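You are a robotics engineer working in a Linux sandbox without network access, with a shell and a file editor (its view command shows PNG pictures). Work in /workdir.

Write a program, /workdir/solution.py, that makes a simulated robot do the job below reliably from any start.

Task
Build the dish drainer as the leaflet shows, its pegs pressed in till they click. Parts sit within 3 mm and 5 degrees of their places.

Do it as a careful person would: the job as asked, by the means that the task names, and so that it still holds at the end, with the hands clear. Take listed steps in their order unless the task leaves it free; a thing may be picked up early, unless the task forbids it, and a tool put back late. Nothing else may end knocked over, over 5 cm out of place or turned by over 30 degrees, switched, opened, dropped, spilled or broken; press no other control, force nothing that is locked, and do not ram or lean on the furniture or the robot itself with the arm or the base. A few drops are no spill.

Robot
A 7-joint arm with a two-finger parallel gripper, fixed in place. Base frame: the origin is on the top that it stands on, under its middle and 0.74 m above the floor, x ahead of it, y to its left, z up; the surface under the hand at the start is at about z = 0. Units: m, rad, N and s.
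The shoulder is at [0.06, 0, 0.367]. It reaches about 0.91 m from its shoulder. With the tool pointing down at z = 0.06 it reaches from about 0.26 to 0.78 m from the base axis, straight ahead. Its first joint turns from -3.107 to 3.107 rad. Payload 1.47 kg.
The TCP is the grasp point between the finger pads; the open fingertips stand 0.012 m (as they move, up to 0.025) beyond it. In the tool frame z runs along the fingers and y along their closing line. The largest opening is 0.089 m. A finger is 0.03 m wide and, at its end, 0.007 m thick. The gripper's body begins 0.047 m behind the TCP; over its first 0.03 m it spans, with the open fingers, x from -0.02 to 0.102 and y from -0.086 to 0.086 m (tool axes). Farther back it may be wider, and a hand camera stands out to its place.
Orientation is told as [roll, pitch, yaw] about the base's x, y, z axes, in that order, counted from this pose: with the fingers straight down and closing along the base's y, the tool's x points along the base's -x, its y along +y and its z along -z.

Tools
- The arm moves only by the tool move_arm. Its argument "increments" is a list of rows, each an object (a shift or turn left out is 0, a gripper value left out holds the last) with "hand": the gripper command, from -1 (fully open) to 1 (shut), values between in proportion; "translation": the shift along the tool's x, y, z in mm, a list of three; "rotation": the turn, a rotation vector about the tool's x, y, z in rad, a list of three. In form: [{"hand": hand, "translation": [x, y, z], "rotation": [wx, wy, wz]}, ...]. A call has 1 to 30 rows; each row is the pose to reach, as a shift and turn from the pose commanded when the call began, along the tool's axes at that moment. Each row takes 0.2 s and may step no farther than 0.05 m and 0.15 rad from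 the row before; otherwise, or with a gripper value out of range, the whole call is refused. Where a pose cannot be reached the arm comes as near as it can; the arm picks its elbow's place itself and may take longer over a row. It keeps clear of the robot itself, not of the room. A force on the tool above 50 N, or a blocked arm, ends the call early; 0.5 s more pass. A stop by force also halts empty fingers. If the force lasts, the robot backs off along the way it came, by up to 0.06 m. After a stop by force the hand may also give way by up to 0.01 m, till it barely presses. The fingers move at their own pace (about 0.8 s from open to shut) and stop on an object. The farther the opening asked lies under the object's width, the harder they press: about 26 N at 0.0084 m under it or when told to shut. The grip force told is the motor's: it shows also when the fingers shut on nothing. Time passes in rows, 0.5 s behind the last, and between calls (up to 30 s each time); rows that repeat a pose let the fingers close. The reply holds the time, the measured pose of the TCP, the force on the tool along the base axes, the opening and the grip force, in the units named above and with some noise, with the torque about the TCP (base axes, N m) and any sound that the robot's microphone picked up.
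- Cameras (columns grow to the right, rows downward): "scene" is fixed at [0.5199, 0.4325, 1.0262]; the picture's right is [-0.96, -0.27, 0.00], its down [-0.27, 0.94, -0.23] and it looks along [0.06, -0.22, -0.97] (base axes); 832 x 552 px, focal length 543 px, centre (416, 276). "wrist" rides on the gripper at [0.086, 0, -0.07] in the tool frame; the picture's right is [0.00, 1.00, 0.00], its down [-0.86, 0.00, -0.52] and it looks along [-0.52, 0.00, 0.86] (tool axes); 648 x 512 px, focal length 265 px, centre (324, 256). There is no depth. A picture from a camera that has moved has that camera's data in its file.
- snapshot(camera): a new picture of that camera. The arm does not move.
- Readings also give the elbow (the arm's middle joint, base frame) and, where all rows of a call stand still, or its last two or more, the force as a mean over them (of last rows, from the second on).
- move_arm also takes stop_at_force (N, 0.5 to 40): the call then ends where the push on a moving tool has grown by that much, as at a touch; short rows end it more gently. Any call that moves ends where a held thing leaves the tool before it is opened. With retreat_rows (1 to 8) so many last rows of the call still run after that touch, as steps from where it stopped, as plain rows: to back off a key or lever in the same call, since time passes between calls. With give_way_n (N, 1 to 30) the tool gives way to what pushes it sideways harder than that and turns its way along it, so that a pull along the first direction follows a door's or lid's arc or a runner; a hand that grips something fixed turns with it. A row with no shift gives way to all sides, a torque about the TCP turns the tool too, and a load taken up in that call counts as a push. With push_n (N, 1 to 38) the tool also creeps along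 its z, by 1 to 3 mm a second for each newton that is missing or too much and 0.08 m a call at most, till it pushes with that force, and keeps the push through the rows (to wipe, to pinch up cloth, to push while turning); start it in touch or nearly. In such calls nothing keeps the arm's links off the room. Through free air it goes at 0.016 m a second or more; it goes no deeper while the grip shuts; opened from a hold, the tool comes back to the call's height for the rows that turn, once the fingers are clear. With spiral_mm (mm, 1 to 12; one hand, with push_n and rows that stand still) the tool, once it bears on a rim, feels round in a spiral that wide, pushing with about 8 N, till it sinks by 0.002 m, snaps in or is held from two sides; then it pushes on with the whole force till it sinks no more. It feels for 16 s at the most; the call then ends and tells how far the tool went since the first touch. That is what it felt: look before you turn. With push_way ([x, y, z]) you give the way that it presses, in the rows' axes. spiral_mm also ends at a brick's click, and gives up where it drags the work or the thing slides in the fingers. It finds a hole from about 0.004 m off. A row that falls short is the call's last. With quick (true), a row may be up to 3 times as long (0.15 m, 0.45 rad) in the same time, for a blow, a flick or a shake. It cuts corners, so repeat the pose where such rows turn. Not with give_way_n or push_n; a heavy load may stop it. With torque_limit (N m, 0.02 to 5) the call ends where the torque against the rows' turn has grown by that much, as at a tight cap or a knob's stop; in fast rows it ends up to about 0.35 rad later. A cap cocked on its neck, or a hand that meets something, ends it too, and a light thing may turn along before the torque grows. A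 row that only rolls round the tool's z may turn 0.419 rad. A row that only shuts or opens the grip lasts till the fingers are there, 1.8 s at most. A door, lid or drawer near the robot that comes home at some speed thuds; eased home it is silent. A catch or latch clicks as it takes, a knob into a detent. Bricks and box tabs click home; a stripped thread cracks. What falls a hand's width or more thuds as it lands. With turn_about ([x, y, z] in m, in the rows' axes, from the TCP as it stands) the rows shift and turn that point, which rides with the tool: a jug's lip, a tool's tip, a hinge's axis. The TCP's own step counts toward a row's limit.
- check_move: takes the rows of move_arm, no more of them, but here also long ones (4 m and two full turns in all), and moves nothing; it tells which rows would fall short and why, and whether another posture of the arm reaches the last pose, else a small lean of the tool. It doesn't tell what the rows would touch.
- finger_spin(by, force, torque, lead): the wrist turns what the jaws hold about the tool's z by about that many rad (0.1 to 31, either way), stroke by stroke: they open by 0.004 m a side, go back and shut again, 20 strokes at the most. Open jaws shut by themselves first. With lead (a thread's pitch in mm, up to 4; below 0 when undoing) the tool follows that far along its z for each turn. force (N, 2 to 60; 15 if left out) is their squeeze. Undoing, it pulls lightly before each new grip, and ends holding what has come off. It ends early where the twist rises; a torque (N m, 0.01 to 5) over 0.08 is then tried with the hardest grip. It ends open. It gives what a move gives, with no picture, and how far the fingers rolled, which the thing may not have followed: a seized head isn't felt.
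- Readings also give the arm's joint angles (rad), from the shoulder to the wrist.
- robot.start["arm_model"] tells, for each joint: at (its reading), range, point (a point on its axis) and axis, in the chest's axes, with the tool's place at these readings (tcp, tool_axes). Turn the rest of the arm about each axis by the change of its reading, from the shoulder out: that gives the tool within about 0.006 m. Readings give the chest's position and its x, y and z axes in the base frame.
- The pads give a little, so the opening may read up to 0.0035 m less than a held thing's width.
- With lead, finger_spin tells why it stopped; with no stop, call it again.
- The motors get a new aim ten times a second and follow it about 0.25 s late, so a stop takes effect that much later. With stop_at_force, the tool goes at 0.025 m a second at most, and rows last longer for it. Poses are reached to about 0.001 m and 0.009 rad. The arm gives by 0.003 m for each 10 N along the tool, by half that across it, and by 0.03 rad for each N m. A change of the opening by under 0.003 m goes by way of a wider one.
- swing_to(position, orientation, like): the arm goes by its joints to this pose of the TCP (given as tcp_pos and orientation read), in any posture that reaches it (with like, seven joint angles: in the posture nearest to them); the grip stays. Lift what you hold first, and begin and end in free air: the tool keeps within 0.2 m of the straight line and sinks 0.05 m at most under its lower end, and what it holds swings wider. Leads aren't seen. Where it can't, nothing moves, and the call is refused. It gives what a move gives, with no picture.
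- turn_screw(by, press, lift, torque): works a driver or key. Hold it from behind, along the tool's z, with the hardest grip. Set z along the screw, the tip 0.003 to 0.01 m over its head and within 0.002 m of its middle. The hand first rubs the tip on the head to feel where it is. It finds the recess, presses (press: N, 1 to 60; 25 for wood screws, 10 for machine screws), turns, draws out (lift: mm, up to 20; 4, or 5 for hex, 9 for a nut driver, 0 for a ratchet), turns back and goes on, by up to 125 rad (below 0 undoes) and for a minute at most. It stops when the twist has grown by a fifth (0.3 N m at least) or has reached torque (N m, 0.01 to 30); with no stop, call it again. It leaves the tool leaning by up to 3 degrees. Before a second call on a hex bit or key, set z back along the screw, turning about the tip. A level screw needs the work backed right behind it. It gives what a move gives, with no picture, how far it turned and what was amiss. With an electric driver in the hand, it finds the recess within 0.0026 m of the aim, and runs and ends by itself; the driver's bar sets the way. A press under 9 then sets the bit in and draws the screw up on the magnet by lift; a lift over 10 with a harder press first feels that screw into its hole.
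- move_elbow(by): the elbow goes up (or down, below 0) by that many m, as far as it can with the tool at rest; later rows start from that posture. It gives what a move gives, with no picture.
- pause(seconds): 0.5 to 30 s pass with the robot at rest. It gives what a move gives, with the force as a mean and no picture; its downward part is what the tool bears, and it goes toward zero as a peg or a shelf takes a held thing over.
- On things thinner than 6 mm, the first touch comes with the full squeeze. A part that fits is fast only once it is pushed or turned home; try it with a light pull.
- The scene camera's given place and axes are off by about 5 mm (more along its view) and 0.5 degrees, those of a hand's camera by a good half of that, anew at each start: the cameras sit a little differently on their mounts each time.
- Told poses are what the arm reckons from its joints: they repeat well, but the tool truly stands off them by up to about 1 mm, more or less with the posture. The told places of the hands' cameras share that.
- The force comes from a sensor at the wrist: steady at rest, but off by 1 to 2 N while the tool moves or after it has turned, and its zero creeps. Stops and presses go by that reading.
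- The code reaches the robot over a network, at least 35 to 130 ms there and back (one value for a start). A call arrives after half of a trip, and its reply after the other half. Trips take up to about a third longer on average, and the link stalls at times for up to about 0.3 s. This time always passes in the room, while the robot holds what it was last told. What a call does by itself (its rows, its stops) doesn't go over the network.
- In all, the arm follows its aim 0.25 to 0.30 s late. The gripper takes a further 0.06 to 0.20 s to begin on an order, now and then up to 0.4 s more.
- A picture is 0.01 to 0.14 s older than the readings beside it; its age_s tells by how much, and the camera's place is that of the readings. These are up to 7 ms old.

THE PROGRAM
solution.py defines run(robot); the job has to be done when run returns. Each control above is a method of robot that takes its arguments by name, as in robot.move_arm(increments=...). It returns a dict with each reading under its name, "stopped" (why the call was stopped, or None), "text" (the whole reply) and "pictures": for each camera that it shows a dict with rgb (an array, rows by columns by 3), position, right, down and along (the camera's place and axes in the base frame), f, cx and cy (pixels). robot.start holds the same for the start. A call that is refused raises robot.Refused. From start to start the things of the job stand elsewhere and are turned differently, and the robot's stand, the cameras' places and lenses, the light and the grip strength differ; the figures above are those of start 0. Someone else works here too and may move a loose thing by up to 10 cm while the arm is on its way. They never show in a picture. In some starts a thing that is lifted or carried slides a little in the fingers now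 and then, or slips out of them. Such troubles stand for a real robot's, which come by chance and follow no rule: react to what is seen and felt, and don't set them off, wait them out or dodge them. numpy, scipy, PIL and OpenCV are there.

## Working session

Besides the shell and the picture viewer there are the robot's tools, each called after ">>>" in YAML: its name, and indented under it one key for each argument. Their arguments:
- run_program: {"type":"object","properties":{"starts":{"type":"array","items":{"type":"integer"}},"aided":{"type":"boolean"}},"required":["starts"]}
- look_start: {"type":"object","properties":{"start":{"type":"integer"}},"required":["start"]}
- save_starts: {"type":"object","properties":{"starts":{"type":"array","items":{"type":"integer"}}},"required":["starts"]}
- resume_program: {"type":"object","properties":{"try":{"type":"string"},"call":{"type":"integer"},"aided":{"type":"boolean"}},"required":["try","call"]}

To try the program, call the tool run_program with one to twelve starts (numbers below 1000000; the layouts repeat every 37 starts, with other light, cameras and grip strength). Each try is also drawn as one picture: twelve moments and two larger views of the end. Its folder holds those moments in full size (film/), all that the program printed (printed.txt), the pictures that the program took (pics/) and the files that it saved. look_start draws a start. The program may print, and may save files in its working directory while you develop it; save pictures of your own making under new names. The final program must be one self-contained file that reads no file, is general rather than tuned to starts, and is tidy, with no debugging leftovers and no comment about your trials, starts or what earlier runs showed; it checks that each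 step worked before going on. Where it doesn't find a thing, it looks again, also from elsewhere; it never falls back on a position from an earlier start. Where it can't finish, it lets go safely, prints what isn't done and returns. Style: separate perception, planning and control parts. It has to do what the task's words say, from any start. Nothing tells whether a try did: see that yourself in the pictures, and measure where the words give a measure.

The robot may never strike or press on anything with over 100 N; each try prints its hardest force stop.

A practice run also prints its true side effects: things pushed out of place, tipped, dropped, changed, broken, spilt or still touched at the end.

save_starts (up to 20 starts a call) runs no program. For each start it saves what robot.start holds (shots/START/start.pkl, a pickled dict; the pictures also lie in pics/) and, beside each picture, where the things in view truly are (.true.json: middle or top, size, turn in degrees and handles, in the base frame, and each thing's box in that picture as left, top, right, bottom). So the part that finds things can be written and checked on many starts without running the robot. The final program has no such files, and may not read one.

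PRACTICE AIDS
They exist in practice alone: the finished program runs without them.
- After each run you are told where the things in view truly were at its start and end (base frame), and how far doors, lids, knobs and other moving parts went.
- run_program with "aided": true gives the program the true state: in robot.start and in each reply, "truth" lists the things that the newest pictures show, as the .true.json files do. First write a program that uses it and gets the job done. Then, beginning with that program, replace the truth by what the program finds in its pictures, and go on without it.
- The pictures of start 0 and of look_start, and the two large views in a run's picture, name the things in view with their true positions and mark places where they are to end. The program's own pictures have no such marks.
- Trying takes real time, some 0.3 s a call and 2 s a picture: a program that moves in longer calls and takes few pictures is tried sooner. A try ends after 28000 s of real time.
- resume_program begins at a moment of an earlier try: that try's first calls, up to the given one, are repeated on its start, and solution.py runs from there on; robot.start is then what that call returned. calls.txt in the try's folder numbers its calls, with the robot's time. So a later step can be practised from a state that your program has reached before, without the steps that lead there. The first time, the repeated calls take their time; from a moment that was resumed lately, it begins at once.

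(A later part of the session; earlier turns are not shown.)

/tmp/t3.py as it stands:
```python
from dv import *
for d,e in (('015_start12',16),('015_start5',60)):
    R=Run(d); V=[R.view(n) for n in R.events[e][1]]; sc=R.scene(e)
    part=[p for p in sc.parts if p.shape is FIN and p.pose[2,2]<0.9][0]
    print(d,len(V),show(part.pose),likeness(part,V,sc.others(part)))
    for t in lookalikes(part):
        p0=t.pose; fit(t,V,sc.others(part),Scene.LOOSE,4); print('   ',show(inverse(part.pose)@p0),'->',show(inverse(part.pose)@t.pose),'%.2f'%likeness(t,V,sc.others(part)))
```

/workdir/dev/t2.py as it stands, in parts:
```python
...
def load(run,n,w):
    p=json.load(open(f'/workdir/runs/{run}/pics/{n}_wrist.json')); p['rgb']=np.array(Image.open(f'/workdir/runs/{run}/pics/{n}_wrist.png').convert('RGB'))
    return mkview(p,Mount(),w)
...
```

>>> run_program:
  starts: [2017,2018,2019,2020,2021,2022,2023,2024]

```text
start 2017: the program ran to its end; ended at 467 s after 306 calls; force stops 0; side effects: none; picture: runs/044_start2017/film.png
truly, at the start (base frame, m): slotted rail middle [0.33, -0.02, 0.022], turned -90.0 degrees; slotted rail middle [0.272, -0.02, 0.022], turned -90.0 degrees; plate fin middle [0.87, -0.005, 0.048], turned -180.0 degrees; plate fin middle [0.836, -0.005, 0.048], turned -180.0 degrees; plate fin middle [0.802, -0.005, 0.048], turned -180.0 degrees; plate fin middle [0.768, -0.005, 0.048], turned -180.0 degrees; plate fin middle [0.734, -0.005, 0.048], turned -180.0 degrees; cutlery pot middle [0.198, -0.045, 0.056], turned -180.0 degrees; cup peg middle [0.43, 0.132, 0.054], turned -180.0 degrees; cup peg middle [0.372, 0.132, 0.054], turned -180.0 degrees; cup peg middle [0.314, 0.132, 0.054], turned -180.0 degrees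; cup peg middle [0.256, 0.132, 0.054], turned -180.0 degrees; cup peg middle [0.198, 0.132, 0.054], turned -180.0 degrees; grey work board middle [0.53, 0.015, 0.016], turned -180.0 degrees
truly, at the end (base frame, m): slotted rail middle [0.57, -0.092, 0.037], turned 0.0 degrees; slotted rail middle [0.57, -0.012, 0.037], turned 0.0 degrees; plate fin middle [0.638, -0.051, 0.066], turned 180.0 degrees; plate fin middle [0.605, -0.051, 0.066], turned 180.0 degrees; plate fin middle [0.571, -0.051, 0.066], turned 180.0 degrees; plate fin middle [0.536, -0.051, 0.066], turned 180.0 degrees; plate fin middle [0.502, -0.052, 0.066], turned 180.0 degrees; cutlery pot middle [0.42, -0.06, 0.071], turned 149.0 degrees; cup peg middle [0.646, 0.054, 0.069], turned 168.0 degrees; cup peg middle [0.588, 0.054, 0.07], turned 149.0 degrees; cup peg middle [0.531, 0.054, 0.069], turned 149.0 degrees; cup peg middle [0.473, 0.054, 0.069], turned 149.0 degrees; cup peg middle [0.415, 0.054, 0.069], turned 150.0 degrees; drainer base middle [0.53, -0.02, 0.024], turned -180.0 degrees; grey work board middle [0.53, 0.015, 0.016], turned -180.0 degrees; dish drainer leaflet middle [0.539, -0.306, 0.133], turned -169.0 degrees
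Looking again: the rail is not where it was.
The drainer is built.

start 2018: the program ran to its end; ended at 493 s after 319 calls; force stops 0; side effects: none; picture: runs/044_start2018/film.png
truly, at the start (base frame, m): slotted rail middle [0.396, 0.254, 0.011], turned 175.0 degrees; slotted rail middle [0.272, 0.03, 0.022], turned -90.0 degrees; plate fin middle [0.87, 0.045, 0.048], turned -180.0 degrees; plate fin middle [0.836, 0.045, 0.048], turned -180.0 degrees; plate fin middle [0.802, 0.045, 0.048], turned -180.0 degrees; plate fin middle [0.768, 0.045, 0.048], turned -180.0 degrees; plate fin middle [0.734, 0.045, 0.048], turned -180.0 degrees; cutlery pot middle [0.198, 0.005, 0.056], turned -180.0 degrees; cup peg middle [0.43, 0.182, 0.054], turned -180.0 degrees; cup peg middle [0.372, 0.182, 0.054], turned -180.0 degrees; cup peg middle [0.314, 0.182, 0.054], turned -180.0 degrees; cup peg middle [0.256, 0.182, 0.054], turned -180.0 degrees; cup peg middle [0.198, 0.182, 0.054], turned -180.0 degrees; grey work board middle [0.53, 0.065, 0.016], turned -180.0 degrees; drainer base middle [0.53, 0.03, 0.024], turned -180.0 degrees
truly, at the end (base frame, m): slotted rail middle [0.57, 0.039, 0.037], turned 0.0 degrees; slotted rail middle [0.57, -0.042, 0.037], turned 0.0 degrees; plate fin middle [0.638, -0.001, 0.066], turned -180.0 degrees; plate fin middle [0.604, -0.001, 0.066], turned -180.0 degrees; plate fin middle [0.57, -0.001, 0.066], turned 180.0 degrees; plate fin middle [0.536, -0.001, 0.066], turned -180.0 degrees; plate fin middle [0.502, -0.001, 0.066], turned -180.0 degrees; cutlery pot middle [0.421, -0.011, 0.071], turned 135.0 degrees; cup peg middle [0.646, 0.104, 0.069], turned 165.0 degrees; cup peg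 middle [0.588, 0.104, 0.069], turned 164.0 degrees; cup peg middle [0.531, 0.104, 0.069], turned 164.0 degrees; cup peg middle [0.473, 0.104, 0.069], turned 150.0 degrees; cup peg middle [0.414, 0.104, 0.069], turned 136.0 degrees; drainer base middle [0.53, 0.03, 0.024], turned -180.0 degrees; grey work board middle [0.53, 0.065, 0.016], turned -180.0 degrees; dish drainer leaflet middle [0.625, -0.228, 0.133], turned -173.0 degrees
The drainer is built.

start 2019: the program ran to its end; ended at 484 s after 293 calls; force stops 0; side effects: none; picture: runs/044_start2019/film.png
truly, at the start (base frame, m): slotted rail middle [0.33, 0.03, 0.022], turned -90.0 degrees; slotted rail middle [0.272, 0.03, 0.022], turned -90.0 degrees; plate fin middle [0.87, 0.045, 0.048], turned -180.0 degrees; plate fin middle [0.836, 0.045, 0.048], turned -180.0 degrees; plate fin middle [0.802, 0.045, 0.048], turned -180.0 degrees; plate fin middle [0.768, 0.045, 0.048], turned -180.0 degrees; plate fin middle [0.734, 0.045, 0.048], turned -180.0 degrees; cutlery pot middle [0.198, 0.005, 0.056], turned -180.0 degrees; cup peg middle [0.43, 0.182, 0.054], turned -180.0 degrees; cup peg middle [0.372, 0.182, 0.054], turned -180.0 degrees; cup peg middle [0.314, 0.182, 0.054], turned -180.0 degrees; cup peg middle [0.256, 0.182, 0.054], turned -180.0 degrees; cup peg middle [0.198, 0.182, 0.054], turned -180.0 degrees; dish drainer leaflet middle [0.614, -0.281, 0.133], turned -179.0 degrees; drainer base middle [0.53, 0.03, 0.024], turned -180.0 degrees
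truly, at the end (base frame, m): slotted rail middle [0.57, -0.041, 0.037], turned -180.0 degrees; slotted rail middle [0.57, 0.039, 0.037], turned 0.0 degrees; plate fin middle [0.638, -0.001, 0.066], turned -180.0 degrees; plate fin middle [0.604, -0.001, 0.066], turned -180.0 degrees; plate fin middle [0.57, -0.001, 0.066], turned -180.0 degrees; plate fin middle [0.536, -0.001, 0.066], turned -180.0 degrees; plate fin middle [0.502, -0.001, 0.066], turned -180.0 degrees; cutlery pot middle [0.421, -0.011, 0.071], turned 135.0 degrees; cup peg middle [0.647, 0.104, 0.069], turned 163.0 degrees; cup peg middle [0.589, 0.104, 0.069], turned 165.0 degrees; cup peg middle [0.531, 0.104, 0.069], turned 164.0 degrees; cup peg middle [0.473, 0.104, 0.069], turned 150.0 degrees; cup peg middle [0.415, 0.104, 0.069], turned 137.0 degrees; drainer base middle [0.53, 0.03, 0.024], turned 180.0 degrees; grey work board middle [0.53, 0.065, 0.016], turned -180.0 degrees; dish drainer leaflet middle [0.614, -0.281, 0.133], turned -179.0 degrees
The drainer is built.

start 2020: the program ran to its end; ended at 489 s after 331 calls; force stops 0; side effects: none; picture: runs/044_start2020/film.png
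truly, at the start (base frame, m): slotted rail middle [0.33, 0.13, 0.022], turned -90.0 degrees; slotted rail middle [0.275, 0.146, 0.022], turned 92.0 degrees; plate fin middle [0.87, 0.145, 0.048], turned -180.0 degrees; plate fin middle [0.836, 0.145, 0.048], turned -180.0 degrees; plate fin middle [0.802, 0.145, 0.048], turned -180.0 degrees; plate fin middle [0.768, 0.145, 0.048], turned -180.0 degrees; plate fin middle [0.734, 0.145, 0.048], turned -180.0 degrees; cutlery pot middle [0.198, 0.105, 0.056], turned -180.0 degrees; cup peg middle [0.43, 0.282, 0.054], turned -180.0 degrees; cup peg middle [0.372, 0.282, 0.054], turned -180.0 degrees; cup peg middle [0.314, 0.282, 0.054], turned -180.0 degrees; cup peg middle [0.256, 0.282, 0.054], turned -180.0 degrees; cup peg middle [0.198, 0.282, 0.054], turned -180.0 degrees; dish drainer leaflet middle [0.438, -0.158, 0.133], turned -172.0 degrees; drainer base middle [0.53, 0.13, 0.024], turned -180.0 degrees; grey work board middle [0.53, 0.165, 0.016], turned -180.0 degrees
truly, at the end (base frame, m): slotted rail middle [0.57, 0.058, 0.037], turned -180.0 degrees; slotted rail middle [0.57, 0.139, 0.037], turned -180.0 degrees; plate fin middle [0.638, 0.099, 0.066], turned 180.0 degrees; plate fin middle [0.604, 0.099, 0.066], turned 180.0 degrees; plate fin middle [0.57, 0.099, 0.066], turned 180.0 degrees; plate fin middle [0.536, 0.099, 0.066], turned 180.0 degrees; plate fin middle [0.503, 0.099, 0.066], turned 180.0 degrees; cutlery pot middle [0.419, 0.09, 0.071], turned 48.0 degrees; cup peg middle [0.647, 0.204, 0.069], turned 163.0 degrees; cup peg middle [0.588, 0.204, 0.069], turned 150.0 degrees; cup peg middle [0.531, 0.204, 0.069], turned -177.0 degrees; cup peg middle [0.473, 0.204, 0.069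], turned 153.0 degrees; cup peg middle [0.414, 0.204, 0.069], turned 151.0 degrees; drainer base middle [0.53, 0.13, 0.024], turned -180.0 degrees; grey work board middle [0.53, 0.165, 0.016], turned -180.0 degrees; dish drainer leaflet middle [0.438, -0.158, 0.133], turned -172.0 degrees
Looking again: the pot doesn't look seated.
The drainer is built.

start 2021: the program ran to its end; ended at 411 s after 276 calls; force stops 0; side effects: none; picture: runs/044_start2021/film.png
truly, at the start (base frame, m): slotted rail middle [0.33, 0.03, 0.022], turned -90.0 degrees; slotted rail middle [0.272, 0.03, 0.022], turned -90.0 degrees; plate fin middle [0.87, 0.045, 0.048], turned -180.0 degrees; plate fin middle [0.836, 0.045, 0.048], turned -180.0 degrees; plate fin middle [0.802, 0.045, 0.048], turned -180.0 degrees; plate fin middle [0.768, 0.045, 0.048], turned -180.0 degrees; plate fin middle [0.734, 0.045, 0.048], turned -180.0 degrees; cutlery pot middle [0.198, 0.005, 0.056], turned -180.0 degrees; cup peg middle [0.43, 0.182, 0.054], turned -180.0 degrees; cup peg middle [0.372, 0.182, 0.054], turned -180.0 degrees; cup peg middle [0.314, 0.182, 0.054], turned -180.0 degrees; cup peg middle [0.256, 0.182, 0.054], turned -180.0 degrees; cup peg middle [0.198, 0.182, 0.054], turned -180.0 degrees; drainer base middle [0.53, 0.03, 0.024], turned -180.0 degrees; grey work board middle [0.53, 0.065, 0.016], turned -180.0 degrees
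truly, at the end (base frame, m): slotted rail middle [0.57, -0.042, 0.037], turned 180.0 degrees; slotted rail middle [0.57, 0.039, 0.037], turned 0.0 degrees; plate fin middle [0.638, -0.001, 0.066], turned 180.0 degrees; plate fin middle [0.604, -0.001, 0.066], turned 180.0 degrees; plate fin middle [0.57, -0.001, 0.066], turned 180.0 degrees; plate fin middle [0.536, -0.001, 0.066], turned -180.0 degrees; plate fin middle [0.502, -0.001, 0.066], turned 180.0 degrees; cutlery pot middle [0.421, -0.01, 0.071], turned 135.0 degrees; cup peg middle [0.646, 0.104, 0.069], turned 164.0 degrees; cup peg middle [0.588, 0.104, 0.069], turned 165.0 degrees; cup peg middle [0.53, 0.104, 0.069], turned 164.0 degrees; cup peg middle [0.473, 0.104, 0.069], turned 151.0 degrees; cup peg middle [0.415, 0.104, 0.069], turned 136.0 degrees; drainer base middle [0.53, 0.03, 0.024], turned -180.0 degrees; grey work board middle [0.53, 0.065, 0.016], turned -180.0 degrees; dish drainer leaflet middle [0.528, -0.258, 0.133], turned -178.0 degrees
The drainer is built.

start 2022: the program ran to its end; ended at 511 s after 338 calls; force stops 0; side effects: none; picture: runs/044_start2022/film.png
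truly, at the start (base frame, m): slotted rail middle [0.343, -0.084, 0.022], turned 89.0 degrees; slotted rail middle [0.272, -0.02, 0.022], turned -90.0 degrees; plate fin middle [0.87, -0.005, 0.048], turned -180.0 degrees; plate fin middle [0.836, -0.005, 0.048], turned -180.0 degrees; plate fin middle [0.802, -0.005, 0.048], turned -180.0 degrees; plate fin middle [0.768, -0.005, 0.048], turned -180.0 degrees; plate fin middle [0.734, -0.005, 0.048], turned -180.0 degrees; cutlery pot middle [0.225, 0.197, 0.052], turned -87.0 degrees; cup peg middle [0.43, 0.132, 0.054], turned -180.0 degrees; cup peg middle [0.372, 0.132, 0.054], turned -180.0 degrees; cup peg middle [0.314, 0.132, 0.054], turned -180.0 degrees; cup peg middle [0.256, 0.132, 0.054], turned -180.0 degrees; cup peg middle [0.198, 0.132, 0.054], turned -180.0 degrees; dish drainer leaflet middle [0.431, -0.34, 0.133], turned -174.0 degrees
truly, at the end (base frame, m): slotted rail middle [0.57, -0.012, 0.037], turned -180.0 degrees; slotted rail middle [0.57, -0.092, 0.037], turned 0.0 degrees; plate fin middle [0.638, -0.051, 0.066], turned 180.0 degrees; plate fin middle [0.604, -0.052, 0.066], turned 180.0 degrees; plate fin middle [0.571, -0.051, 0.066], turned 180.0 degrees; plate fin middle [0.537, -0.051, 0.066], turned 180.0 degrees; plate fin middle [0.503, -0.051, 0.066], turned 180.0 degrees; cutlery pot middle [0.421, -0.06, 0.071], turned 4.0 degrees; cup peg middle [0.646, 0.054, 0.069], turned 166.0 degrees; cup peg middle [0.589, 0.054, 0.069], turned 148.0 degrees; cup peg middle [0.531, 0.054, 0.069], turned 156.0 degrees; cup peg middle [0.473, 0.054, 0.069], turned 169.0 degrees; cup peg middle [0.415, 0.054, 0.069], turned 163.0 degrees; drainer base middle [0.53, -0.02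, 0.024], turned -180.0 degrees; grey work board middle [0.53, 0.015, 0.016], turned -180.0 degrees; dish drainer leaflet middle [0.431, -0.34, 0.133], turned -174.0 degrees
Looking again: the pot doesn't look seated.
The drainer is built.

start 2023: the program ran to its end; ended at 433 s after 293 calls; force stops 0; side effects: none; picture: runs/044_start2023/film.png
truly, at the start (base frame, m): slotted rail middle [0.33, 0.08, 0.022], turned -90.0 degrees; slotted rail middle [0.272, 0.08, 0.022], turned -90.0 degrees; plate fin middle [0.87, 0.095, 0.048], turned -180.0 degrees; plate fin middle [0.836, 0.095, 0.048], turned -180.0 degrees; plate fin middle [0.802, 0.095, 0.048], turned -180.0 degrees; plate fin middle [0.768, 0.095, 0.048], turned -180.0 degrees; plate fin middle [0.734, 0.095, 0.048], turned -180.0 degrees; cutlery pot middle [0.198, 0.055, 0.056], turned -180.0 degrees; cup peg middle [0.43, 0.232, 0.054], turned -180.0 degrees; cup peg middle [0.372, 0.232, 0.054], turned -180.0 degrees; cup peg middle [0.314, 0.232, 0.054], turned -180.0 degrees; cup peg middle [0.256, 0.232, 0.054], turned -180.0 degrees; cup peg middle [0.198, 0.232, 0.054], turned -180.0 degrees; dish drainer leaflet middle [0.599, -0.179, 0.133], turned 179.0 degrees; drainer base middle [0.53, 0.08, 0.024], turned -180.0 degrees; grey work board middle [0.53, 0.115, 0.016], turned -180.0 degrees
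truly, at the end (base frame, m): slotted rail middle [0.571, 0.009, 0.037], turned -180.0 degrees; slotted rail middle [0.57, 0.089, 0.037], turned 0.0 degrees; plate fin middle [0.639, 0.049, 0.066], turned -180.0 degrees; plate fin middle [0.605, 0.049, 0.066], turned -180.0 degrees; plate fin middle [0.57, 0.049, 0.066], turned -180.0 degrees; plate fin middle [0.537, 0.049, 0.066], turned -180.0 degrees; plate fin middle [0.503, 0.049, 0.066], turned -180.0 degrees; cutlery pot middle [0.421, 0.04, 0.071], turned 121.0 degrees; cup peg middle [0.647, 0.154, 0.07], turned 165.0 degrees; cup peg middle [0.589, 0.154, 0.069], turned 164.0 degrees; cup peg middle [0.53, 0.154, 0.069], turned 162.0 degrees; cup peg middle [0.473, 0.154, 0.069], turned 150.0 degrees; cup peg middle [0.415, 0.154, 0.069], turned 150.0 degrees; drainer base middle [0.53, 0.08, 0.024], turned -180.0 degrees; grey work board middle [0.53, 0.115, 0.016], turned -180.0 degrees; dish drainer leaflet middle [0.599, -0.179, 0.133], turned 179.0 degrees
The drainer is built.

start 2024: the program ran to its end; ended at 464 s after 310 calls; force stops 0; side effects: none; picture: runs/044_start2024/film.png
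truly, at the start (base frame, m): slotted rail middle [0.33, 0.03, 0.022], turned -90.0 degrees; slotted rail middle [0.272, 0.03, 0.022], turned -90.0 degrees; plate fin middle [0.87, 0.045, 0.048], turned -180.0 degrees; plate fin middle [0.836, 0.045, 0.048], turned -180.0 degrees; plate fin middle [0.802, 0.045, 0.048], turned -180.0 degrees; plate fin middle [0.768, 0.045, 0.048], turned -180.0 degrees; plate fin middle [0.734, 0.045, 0.048], turned -180.0 degrees; cutlery pot middle [0.198, 0.005, 0.056], turned -180.0 degrees; cup peg middle [0.43, 0.182, 0.054], turned -180.0 degrees; cup peg middle [0.372, 0.182, 0.054], turned -180.0 degrees; cup peg middle [0.314, 0.182, 0.054], turned -180.0 degrees; cup peg middle [0.256, 0.182, 0.054], turned -180.0 degrees; cup peg middle [0.198, 0.182, 0.054], turned -180.0 degrees
truly, at the end (base frame, m): slotted rail middle [0.57, -0.042, 0.037], turned -180.0 degrees; slotted rail middle [0.57, 0.039, 0.037], turned 0.0 degrees; plate fin middle [0.638, -0.001, 0.066], turned -180.0 degrees; plate fin middle [0.604, -0.001, 0.066], turned 180.0 degrees; plate fin middle [0.571, -0.001, 0.066], turned -180.0 degrees; plate fin middle [0.536, -0.001, 0.066], turned -180.0 degrees; plate fin middle [0.502, -0.001, 0.066], turned 180.0 degrees; cutlery pot middle [0.421, -0.01, 0.071], turned 130.0 degrees; cup peg middle [0.646, 0.104, 0.069], turned 163.0 degrees; cup peg middle [0.589, 0.104, 0.069], turned 164.0 degrees; cup peg middle [0.53, 0.104, 0.069], turned 164.0 degrees; cup peg middle [0.473, 0.104, 0.069], turned 150.0 degrees; cup peg middle [0.415, 0.104, 0.069], turned 137.0 degrees; drainer base middle [0.53, 0.03, 0.024], turned -180.0 degrees; grey work board middle [0.53, 0.065, 0.016], turned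 -180.0 degrees; dish drainer leaflet middle [0.623, -0.239, 0.133], turned -176.0 degrees
Looking again: the fin slipped out of the fingers.
The drainer is built.
```

View /workdir/runs/044_start2020/film.png

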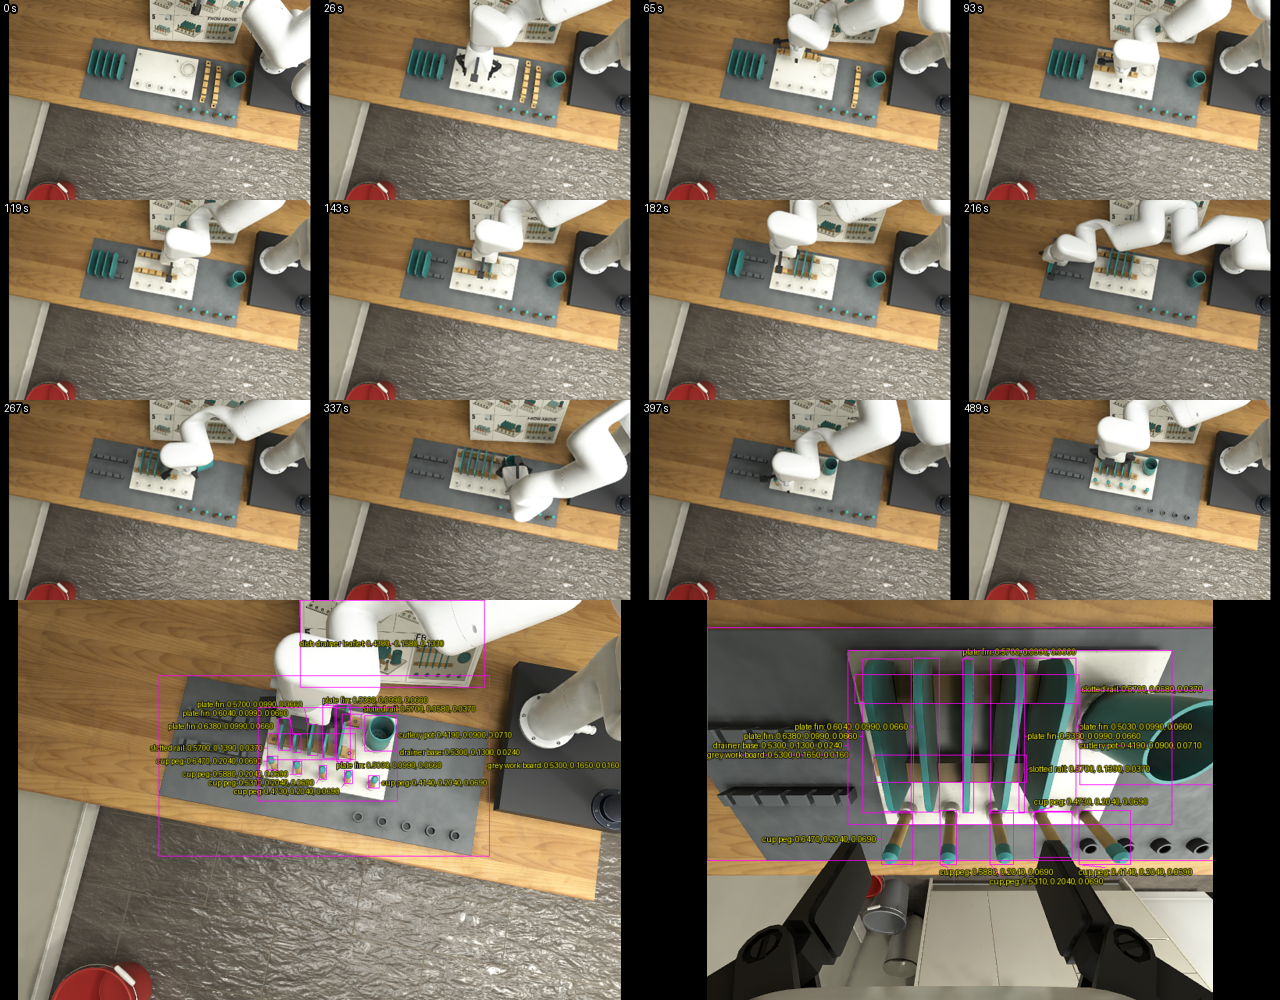

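View /workdir/runs/044_start2022/film.png

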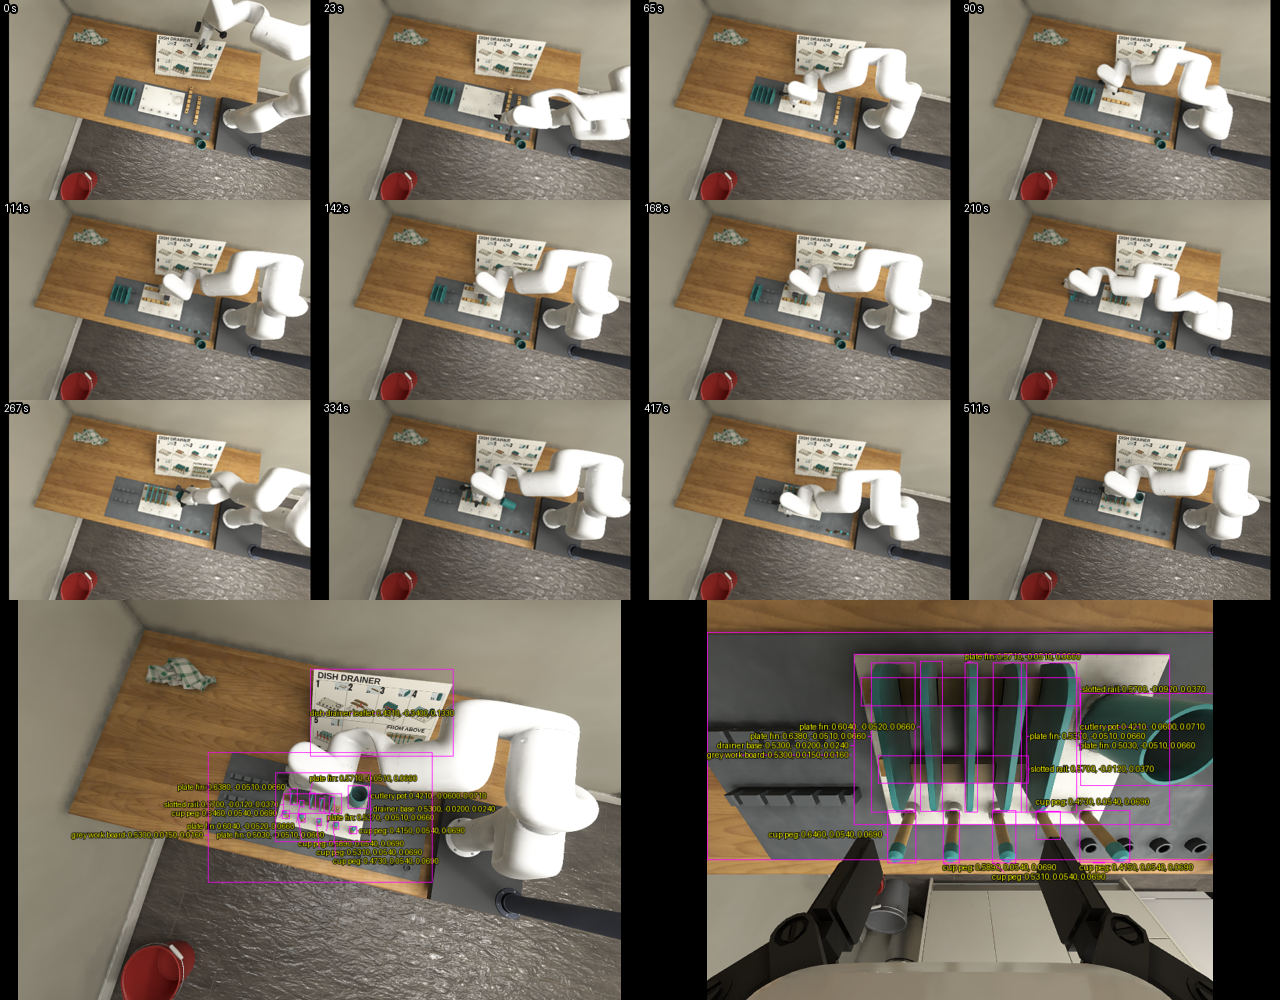

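View /workdir/runs/044_start2024/film.png

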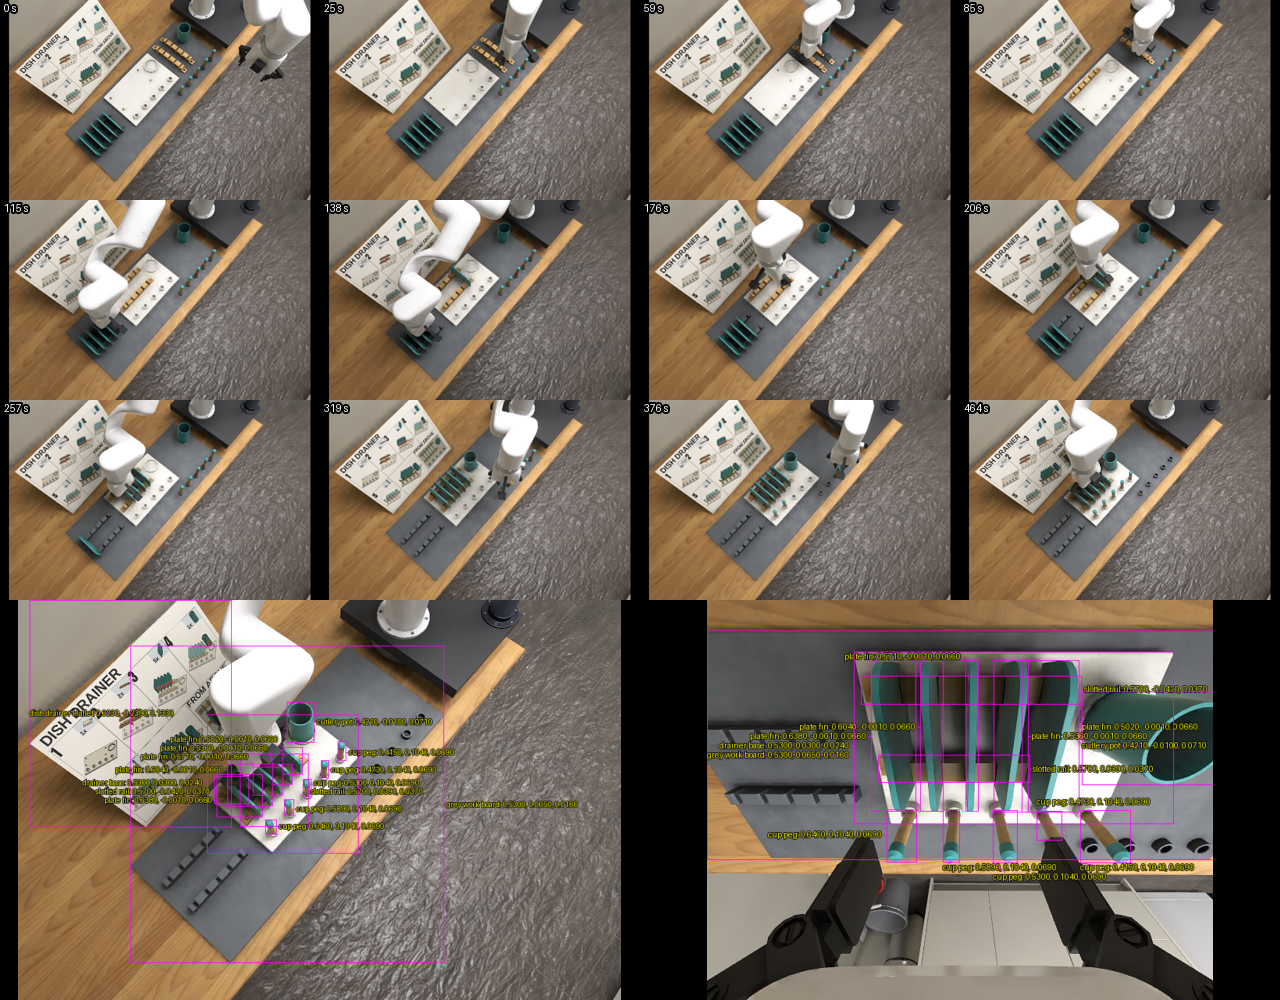

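```bash
cd /workdir/runs; for d in 044_start2020 044_start2022 044_start2024; do echo $d; grep snapshot $d/calls.txt | awk '{printf "%d:%s:%s ", NR,$1,$2} END{print ""}'; ls $d/pics/*wrist.png | sed 's/.*\///;s/_wrist.png//' | tr '\n' ' '; echo; done; cat /workdir/dev/t3.py; cat /workdir/dev/mont.py
```

```text
044_start2020
1:3:4.4 2:6:8.9 3:10:13.1 4:12:14.8 5:15:17.8 6:17:20.4 7:19:22.9 8:22:25.7 9:25:29.7 10:29:54.5 11:35:65.5 12:43:74.9 13:47:81.1 14:53:93.0 15:60:100.5 16:63:105.7 17:69:115.2 18:78:124.5 19:82:130.6 20:88:141.6 21:95:149.7 22:100:156.2 23:103:159.9 24:110:170.7 25:117:178.2 26:122:185.1 27:129:196.4 28:138:205.7 29:142:212.2 30:150:224.5 31:157:232.0 32:161:239.1 33:167:249.6 34:173:257.0 35:182:267.5 36:187:274.2 37:190:277.8 38:192:279.6 39:195:282.4 40:197:285.1 41:199:287.6 42:202:292.0 43:205:296.1 44:209:321.6 45:216:337.5 46:224:350.6 47:228:357.3 48:234:367.3 49:245:378.9 50:249:383.7 51:255:393.7 52:264:403.7 53:268:408.3 54:274:418.3 55:284:429.3 56:288:433.8 57:294:443.8 58:304:454.3 59:308:458.7 60:314:469.3 61:324:480.2 62:327:484.2 63:329:486.7 64:331:489.4 
000 003 007 012 014 017 020 022 026 029 034 042 051 056 064 072 076 083 093 098 105 113 119 122 131 138 144 152 162 166 175 183 187 194 201 211 216 219 221 225 227 229 232 236 241 249 257 262 268 280 284 290 300 304 310 321 325 332 342 346 353 363 366 368 370 
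044_start2022
1:3:4.3 2:6:8.7 3:10:13.0 4:12:14.9 5:15:17.6 6:17:20.2 7:19:22.7 8:22:27.3 9:25:31.4 10:29:54.3 11:35:65.3 12:42:73.0 13:47:78.6 14:53:90.4 15:62:99.4 16:65:104.5 17:71:114.4 18:78:122.7 19:82:129.0 20:88:139.8 21:98:150.3 22:103:156.7 23:110:167.9 24:119:176.8 25:123:183.0 26:131:194.3 27:142:205.3 28:146:211.4 29:155:225.2 30:162:232.9 31:166:239.4 32:172:252.8 33:178:267.2 34:188:286.1 35:195:295.6 36:199:299.8 37:201:301.7 38:204:304.5 39:206:307.2 40:208:309.7 41:211:313.2 42:214:317.2 43:218:339.7 44:225:359.4 45:232:367.7 46:236:372.7 47:242:382.5 48:251:392.3 49:255:397.3 50:261:407.1 51:271:420.1 52:275:425.0 53:281:435.2 54:291:448.5 55:295:452.7 56:301:463.2 57:311:474.3 58:315:479.4 59:321:489.4 60:331:501.8 61:334:505.9 62:336:508.6 63:338:511.4 
000 003 007 012 014 018 020 023 026 030 035 043 051 057 065 075 079 087 095 100 107 119 124 133 143 147 156 168 173 183 190 195 202 209 220 227 231 234 237 239 241 244 248 253 261 268 272 279 288 293 299 310 314 320 331 335 342 352 356 363 373 376 378 380 
044_start2024
1:3:4.9 2:6:9.4 3:9:13.8 4:11:16.5 5:14:19.2 6:16:22.0 7:18:25.3 8:21:29.8 9:24:33.9 10:28:57.8 11:34:69.1 12:41:77.7 13:45:83.7 14:51:95.6 15:58:103.7 16:61:108.9 17:67:118.8 18:75:127.9 19:80:134.4 20:91:152.1 21:95:156.5 22:97:158.4 23:100:161.2 24:102:164.0 25:104:166.6 26:107:171.4 27:110:175.7 28:114:188.9 29:120:199.3 30:127:207.5 31:131:213.5 32:138:224.4 33:146:234.8 34:150:240.8 35:157:251.4 36:165:260.2 37:170:267.3 38:177:278.6 39:184:286.7 40:188:294.1 41:194:305.9 42:201:314.4 43:205:320.4 44:211:330.4 45:221:341.4 46:225:346.3 47:231:356.3 48:241:369.5 49:245:374.4 50:251:384.5 51:261:397.0 52:265:402.4 53:271:413.0 54:283:427.1 55:287:432.4 56:293:442.8 57:303:454.3 58:306:458.8 59:308:461.4 60:310:464.2 
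000 003 007 011 013 017 019 022 025 029 034 042 050 055 063 071 075 082 091 097 110 115 117 120 123 125 128 132 137 144 152 156 164 173 177 185 194 199 207 215 219 226 233 238 244 255 259 266 276 280 287 298 302 308 321 325 332 342 345 347 349 
from dv import *
def loader(run):
    d=f'/workdir/runs/{run}'; L=[l.split() for l in open(d+'/calls.txt')]
    calls=[int(l[0]) for l in L if l[3]=='snapshot']; ps=sorted(glob.glob(d+'/pics/*_wrist.json'))[1:]
    def get(mount,a,b=None,w=0.0888):
        out=[]
        for c,f in zip(calls,ps):
            if a<=c<=(b or a):
                p=json.load(open(f)); p['rgb']=np.array(Image.open(f[:-4]+'png').convert('RGB')); out.append(mkview(p,mount,w))
        return out
    return get
def first(run):
    get=loader(run); sc=Scene(); V=get(sc.mount,1,25); sc.base=sc.search_base(V[:1]); assert sc.calibrate(V); sc.find_parts(V); sc.note_holders(); return get,sc
def report(sc,V):
    print({s.name:sc.missing(s) for s in STEPS})
    for p in sc.parts:
        if p.shape in (FIN,RAIL): print('  ',p.shape.name,show(p.pose),'%.2f'%likeness(p,V,sc.others(p)))
if __name__=='__main__':
    get,sc=first('038_start1010')
    ims=[]
    for a,b in ((109,127),(142,160),(206,224),(274,292)):
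        V=get(sc.mount,a,b); t=time.time(); sc.follow_board(V); sc.find_parts(V,sc.recheck(V,Scene.CLEAR)); print(a,time.time()-t); report(sc,V)
        ims+=[draw(V[i],sc.others(),k=1) for i in (1,4,7)]
    sheet(ims,3)
import sys
from PIL import Image, ImageDraw
def mont(files,out,cols=2,scale=1.5,crop=None):
    ims=[Image.open(f).convert('RGB') for f in files]
    if crop: ims=[i.crop(crop) for i in ims]
    ims=[i.resize((int(i.width*scale),int(i.height*scale)),Image.LANCZOS) for i in ims]
    w=max(i.width for i in ims); h=max(i.height for i in ims)
    M=Image.new('RGB',(w*cols,h*((len(ims)+cols-1)//cols)))
    for k,(i,f) in enumerate(zip(ims,files)):
        ImageDraw.Draw(i).text((3,3),f[-40:],fill='red'); M.paste(i,(k%cols*w,k//cols*h))
    M.save(out,quality=92)
if __name__=='__main__':
    mont(sys.argv[4:],sys.argv[1],int(sys.argv[2]),float(sys.argv[3]))
```

```bash
cd /workdir/dev; R=/workdir/runs; python3 mont.py /tmp/a.jpg 3 0.8 $R/044_start2020/pics/{187,194,201,211,216,227}_wrist.png;  python3 mont.py /tmp/b.jpg 3 0.8 $R/044_start2022/pics/{195,202,209,220,227,237}_wrist.png; cd $R; for d in 044_start2020 044_start2022; do awk '$2>236 && $2<300' $d/calls.txt | awk '{printf "%s:%s:%s  ", $1,$2,substr($4,1,4)} END{print ""}'; done
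```

```text
159:238.2:swin  160:239.0:move  161:239.1:snap  162:240.2:move  163:242.8:move  164:244.7:move  165:246.4:move  166:249.6:move  167:249.6:snap  168:251.7:move  169:253.0:move  170:254.4:move  171:255.7:move  172:256.9:move  173:257.0:snap  174:259.0:move  175:259.7:move  176:261.4:move  177:263.0:move  178:264.2:move  179:265.7:move  180:266.6:move  181:267.5:swin  182:267.5:snap  183:268.9:move  184:271.3:move  185:272.7:move  186:274.2:swin  187:274.2:snap  188:276.9:swin  189:277.8:move  190:277.8:snap  191:279.5:swin  192:279.6:snap  193:280.9:move  194:282.4:swin  195:282.4:snap  196:285.0:swin  197:285.1:snap  198:287.6:swin  199:287.6:snap  200:290.3:swin  201:292.0:move  202:292.0:snap  203:292.9:move  204:296.0:swin  205:296.1:snap  
164:238.5:swin  165:239.4:move  166:239.4:snap  167:240.6:move  168:243.2:move  169:244.9:move  170:246.7:move  171:252.8:move  172:252.8:snap  173:257.1:move  174:258.2:move  175:259.4:move  176:260.9:move  177:267.1:move  178:267.2:snap  179:269.3:move  180:271.4:move  181:272.5:move  182:275.9:move  183:277.1:move  184:279.1:move  185:280.8:move  186:284.8:swin  187:286.0:move  188:286.1:snap  189:287.5:move  190:289.9:move  191:291.3:move  192:293.8:swin  193:294.5:move  194:295.3:move  195:295.6:snap  196:298.2:swin  197:299.0:move  198:299.8:move  199:299.8:snap  
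```

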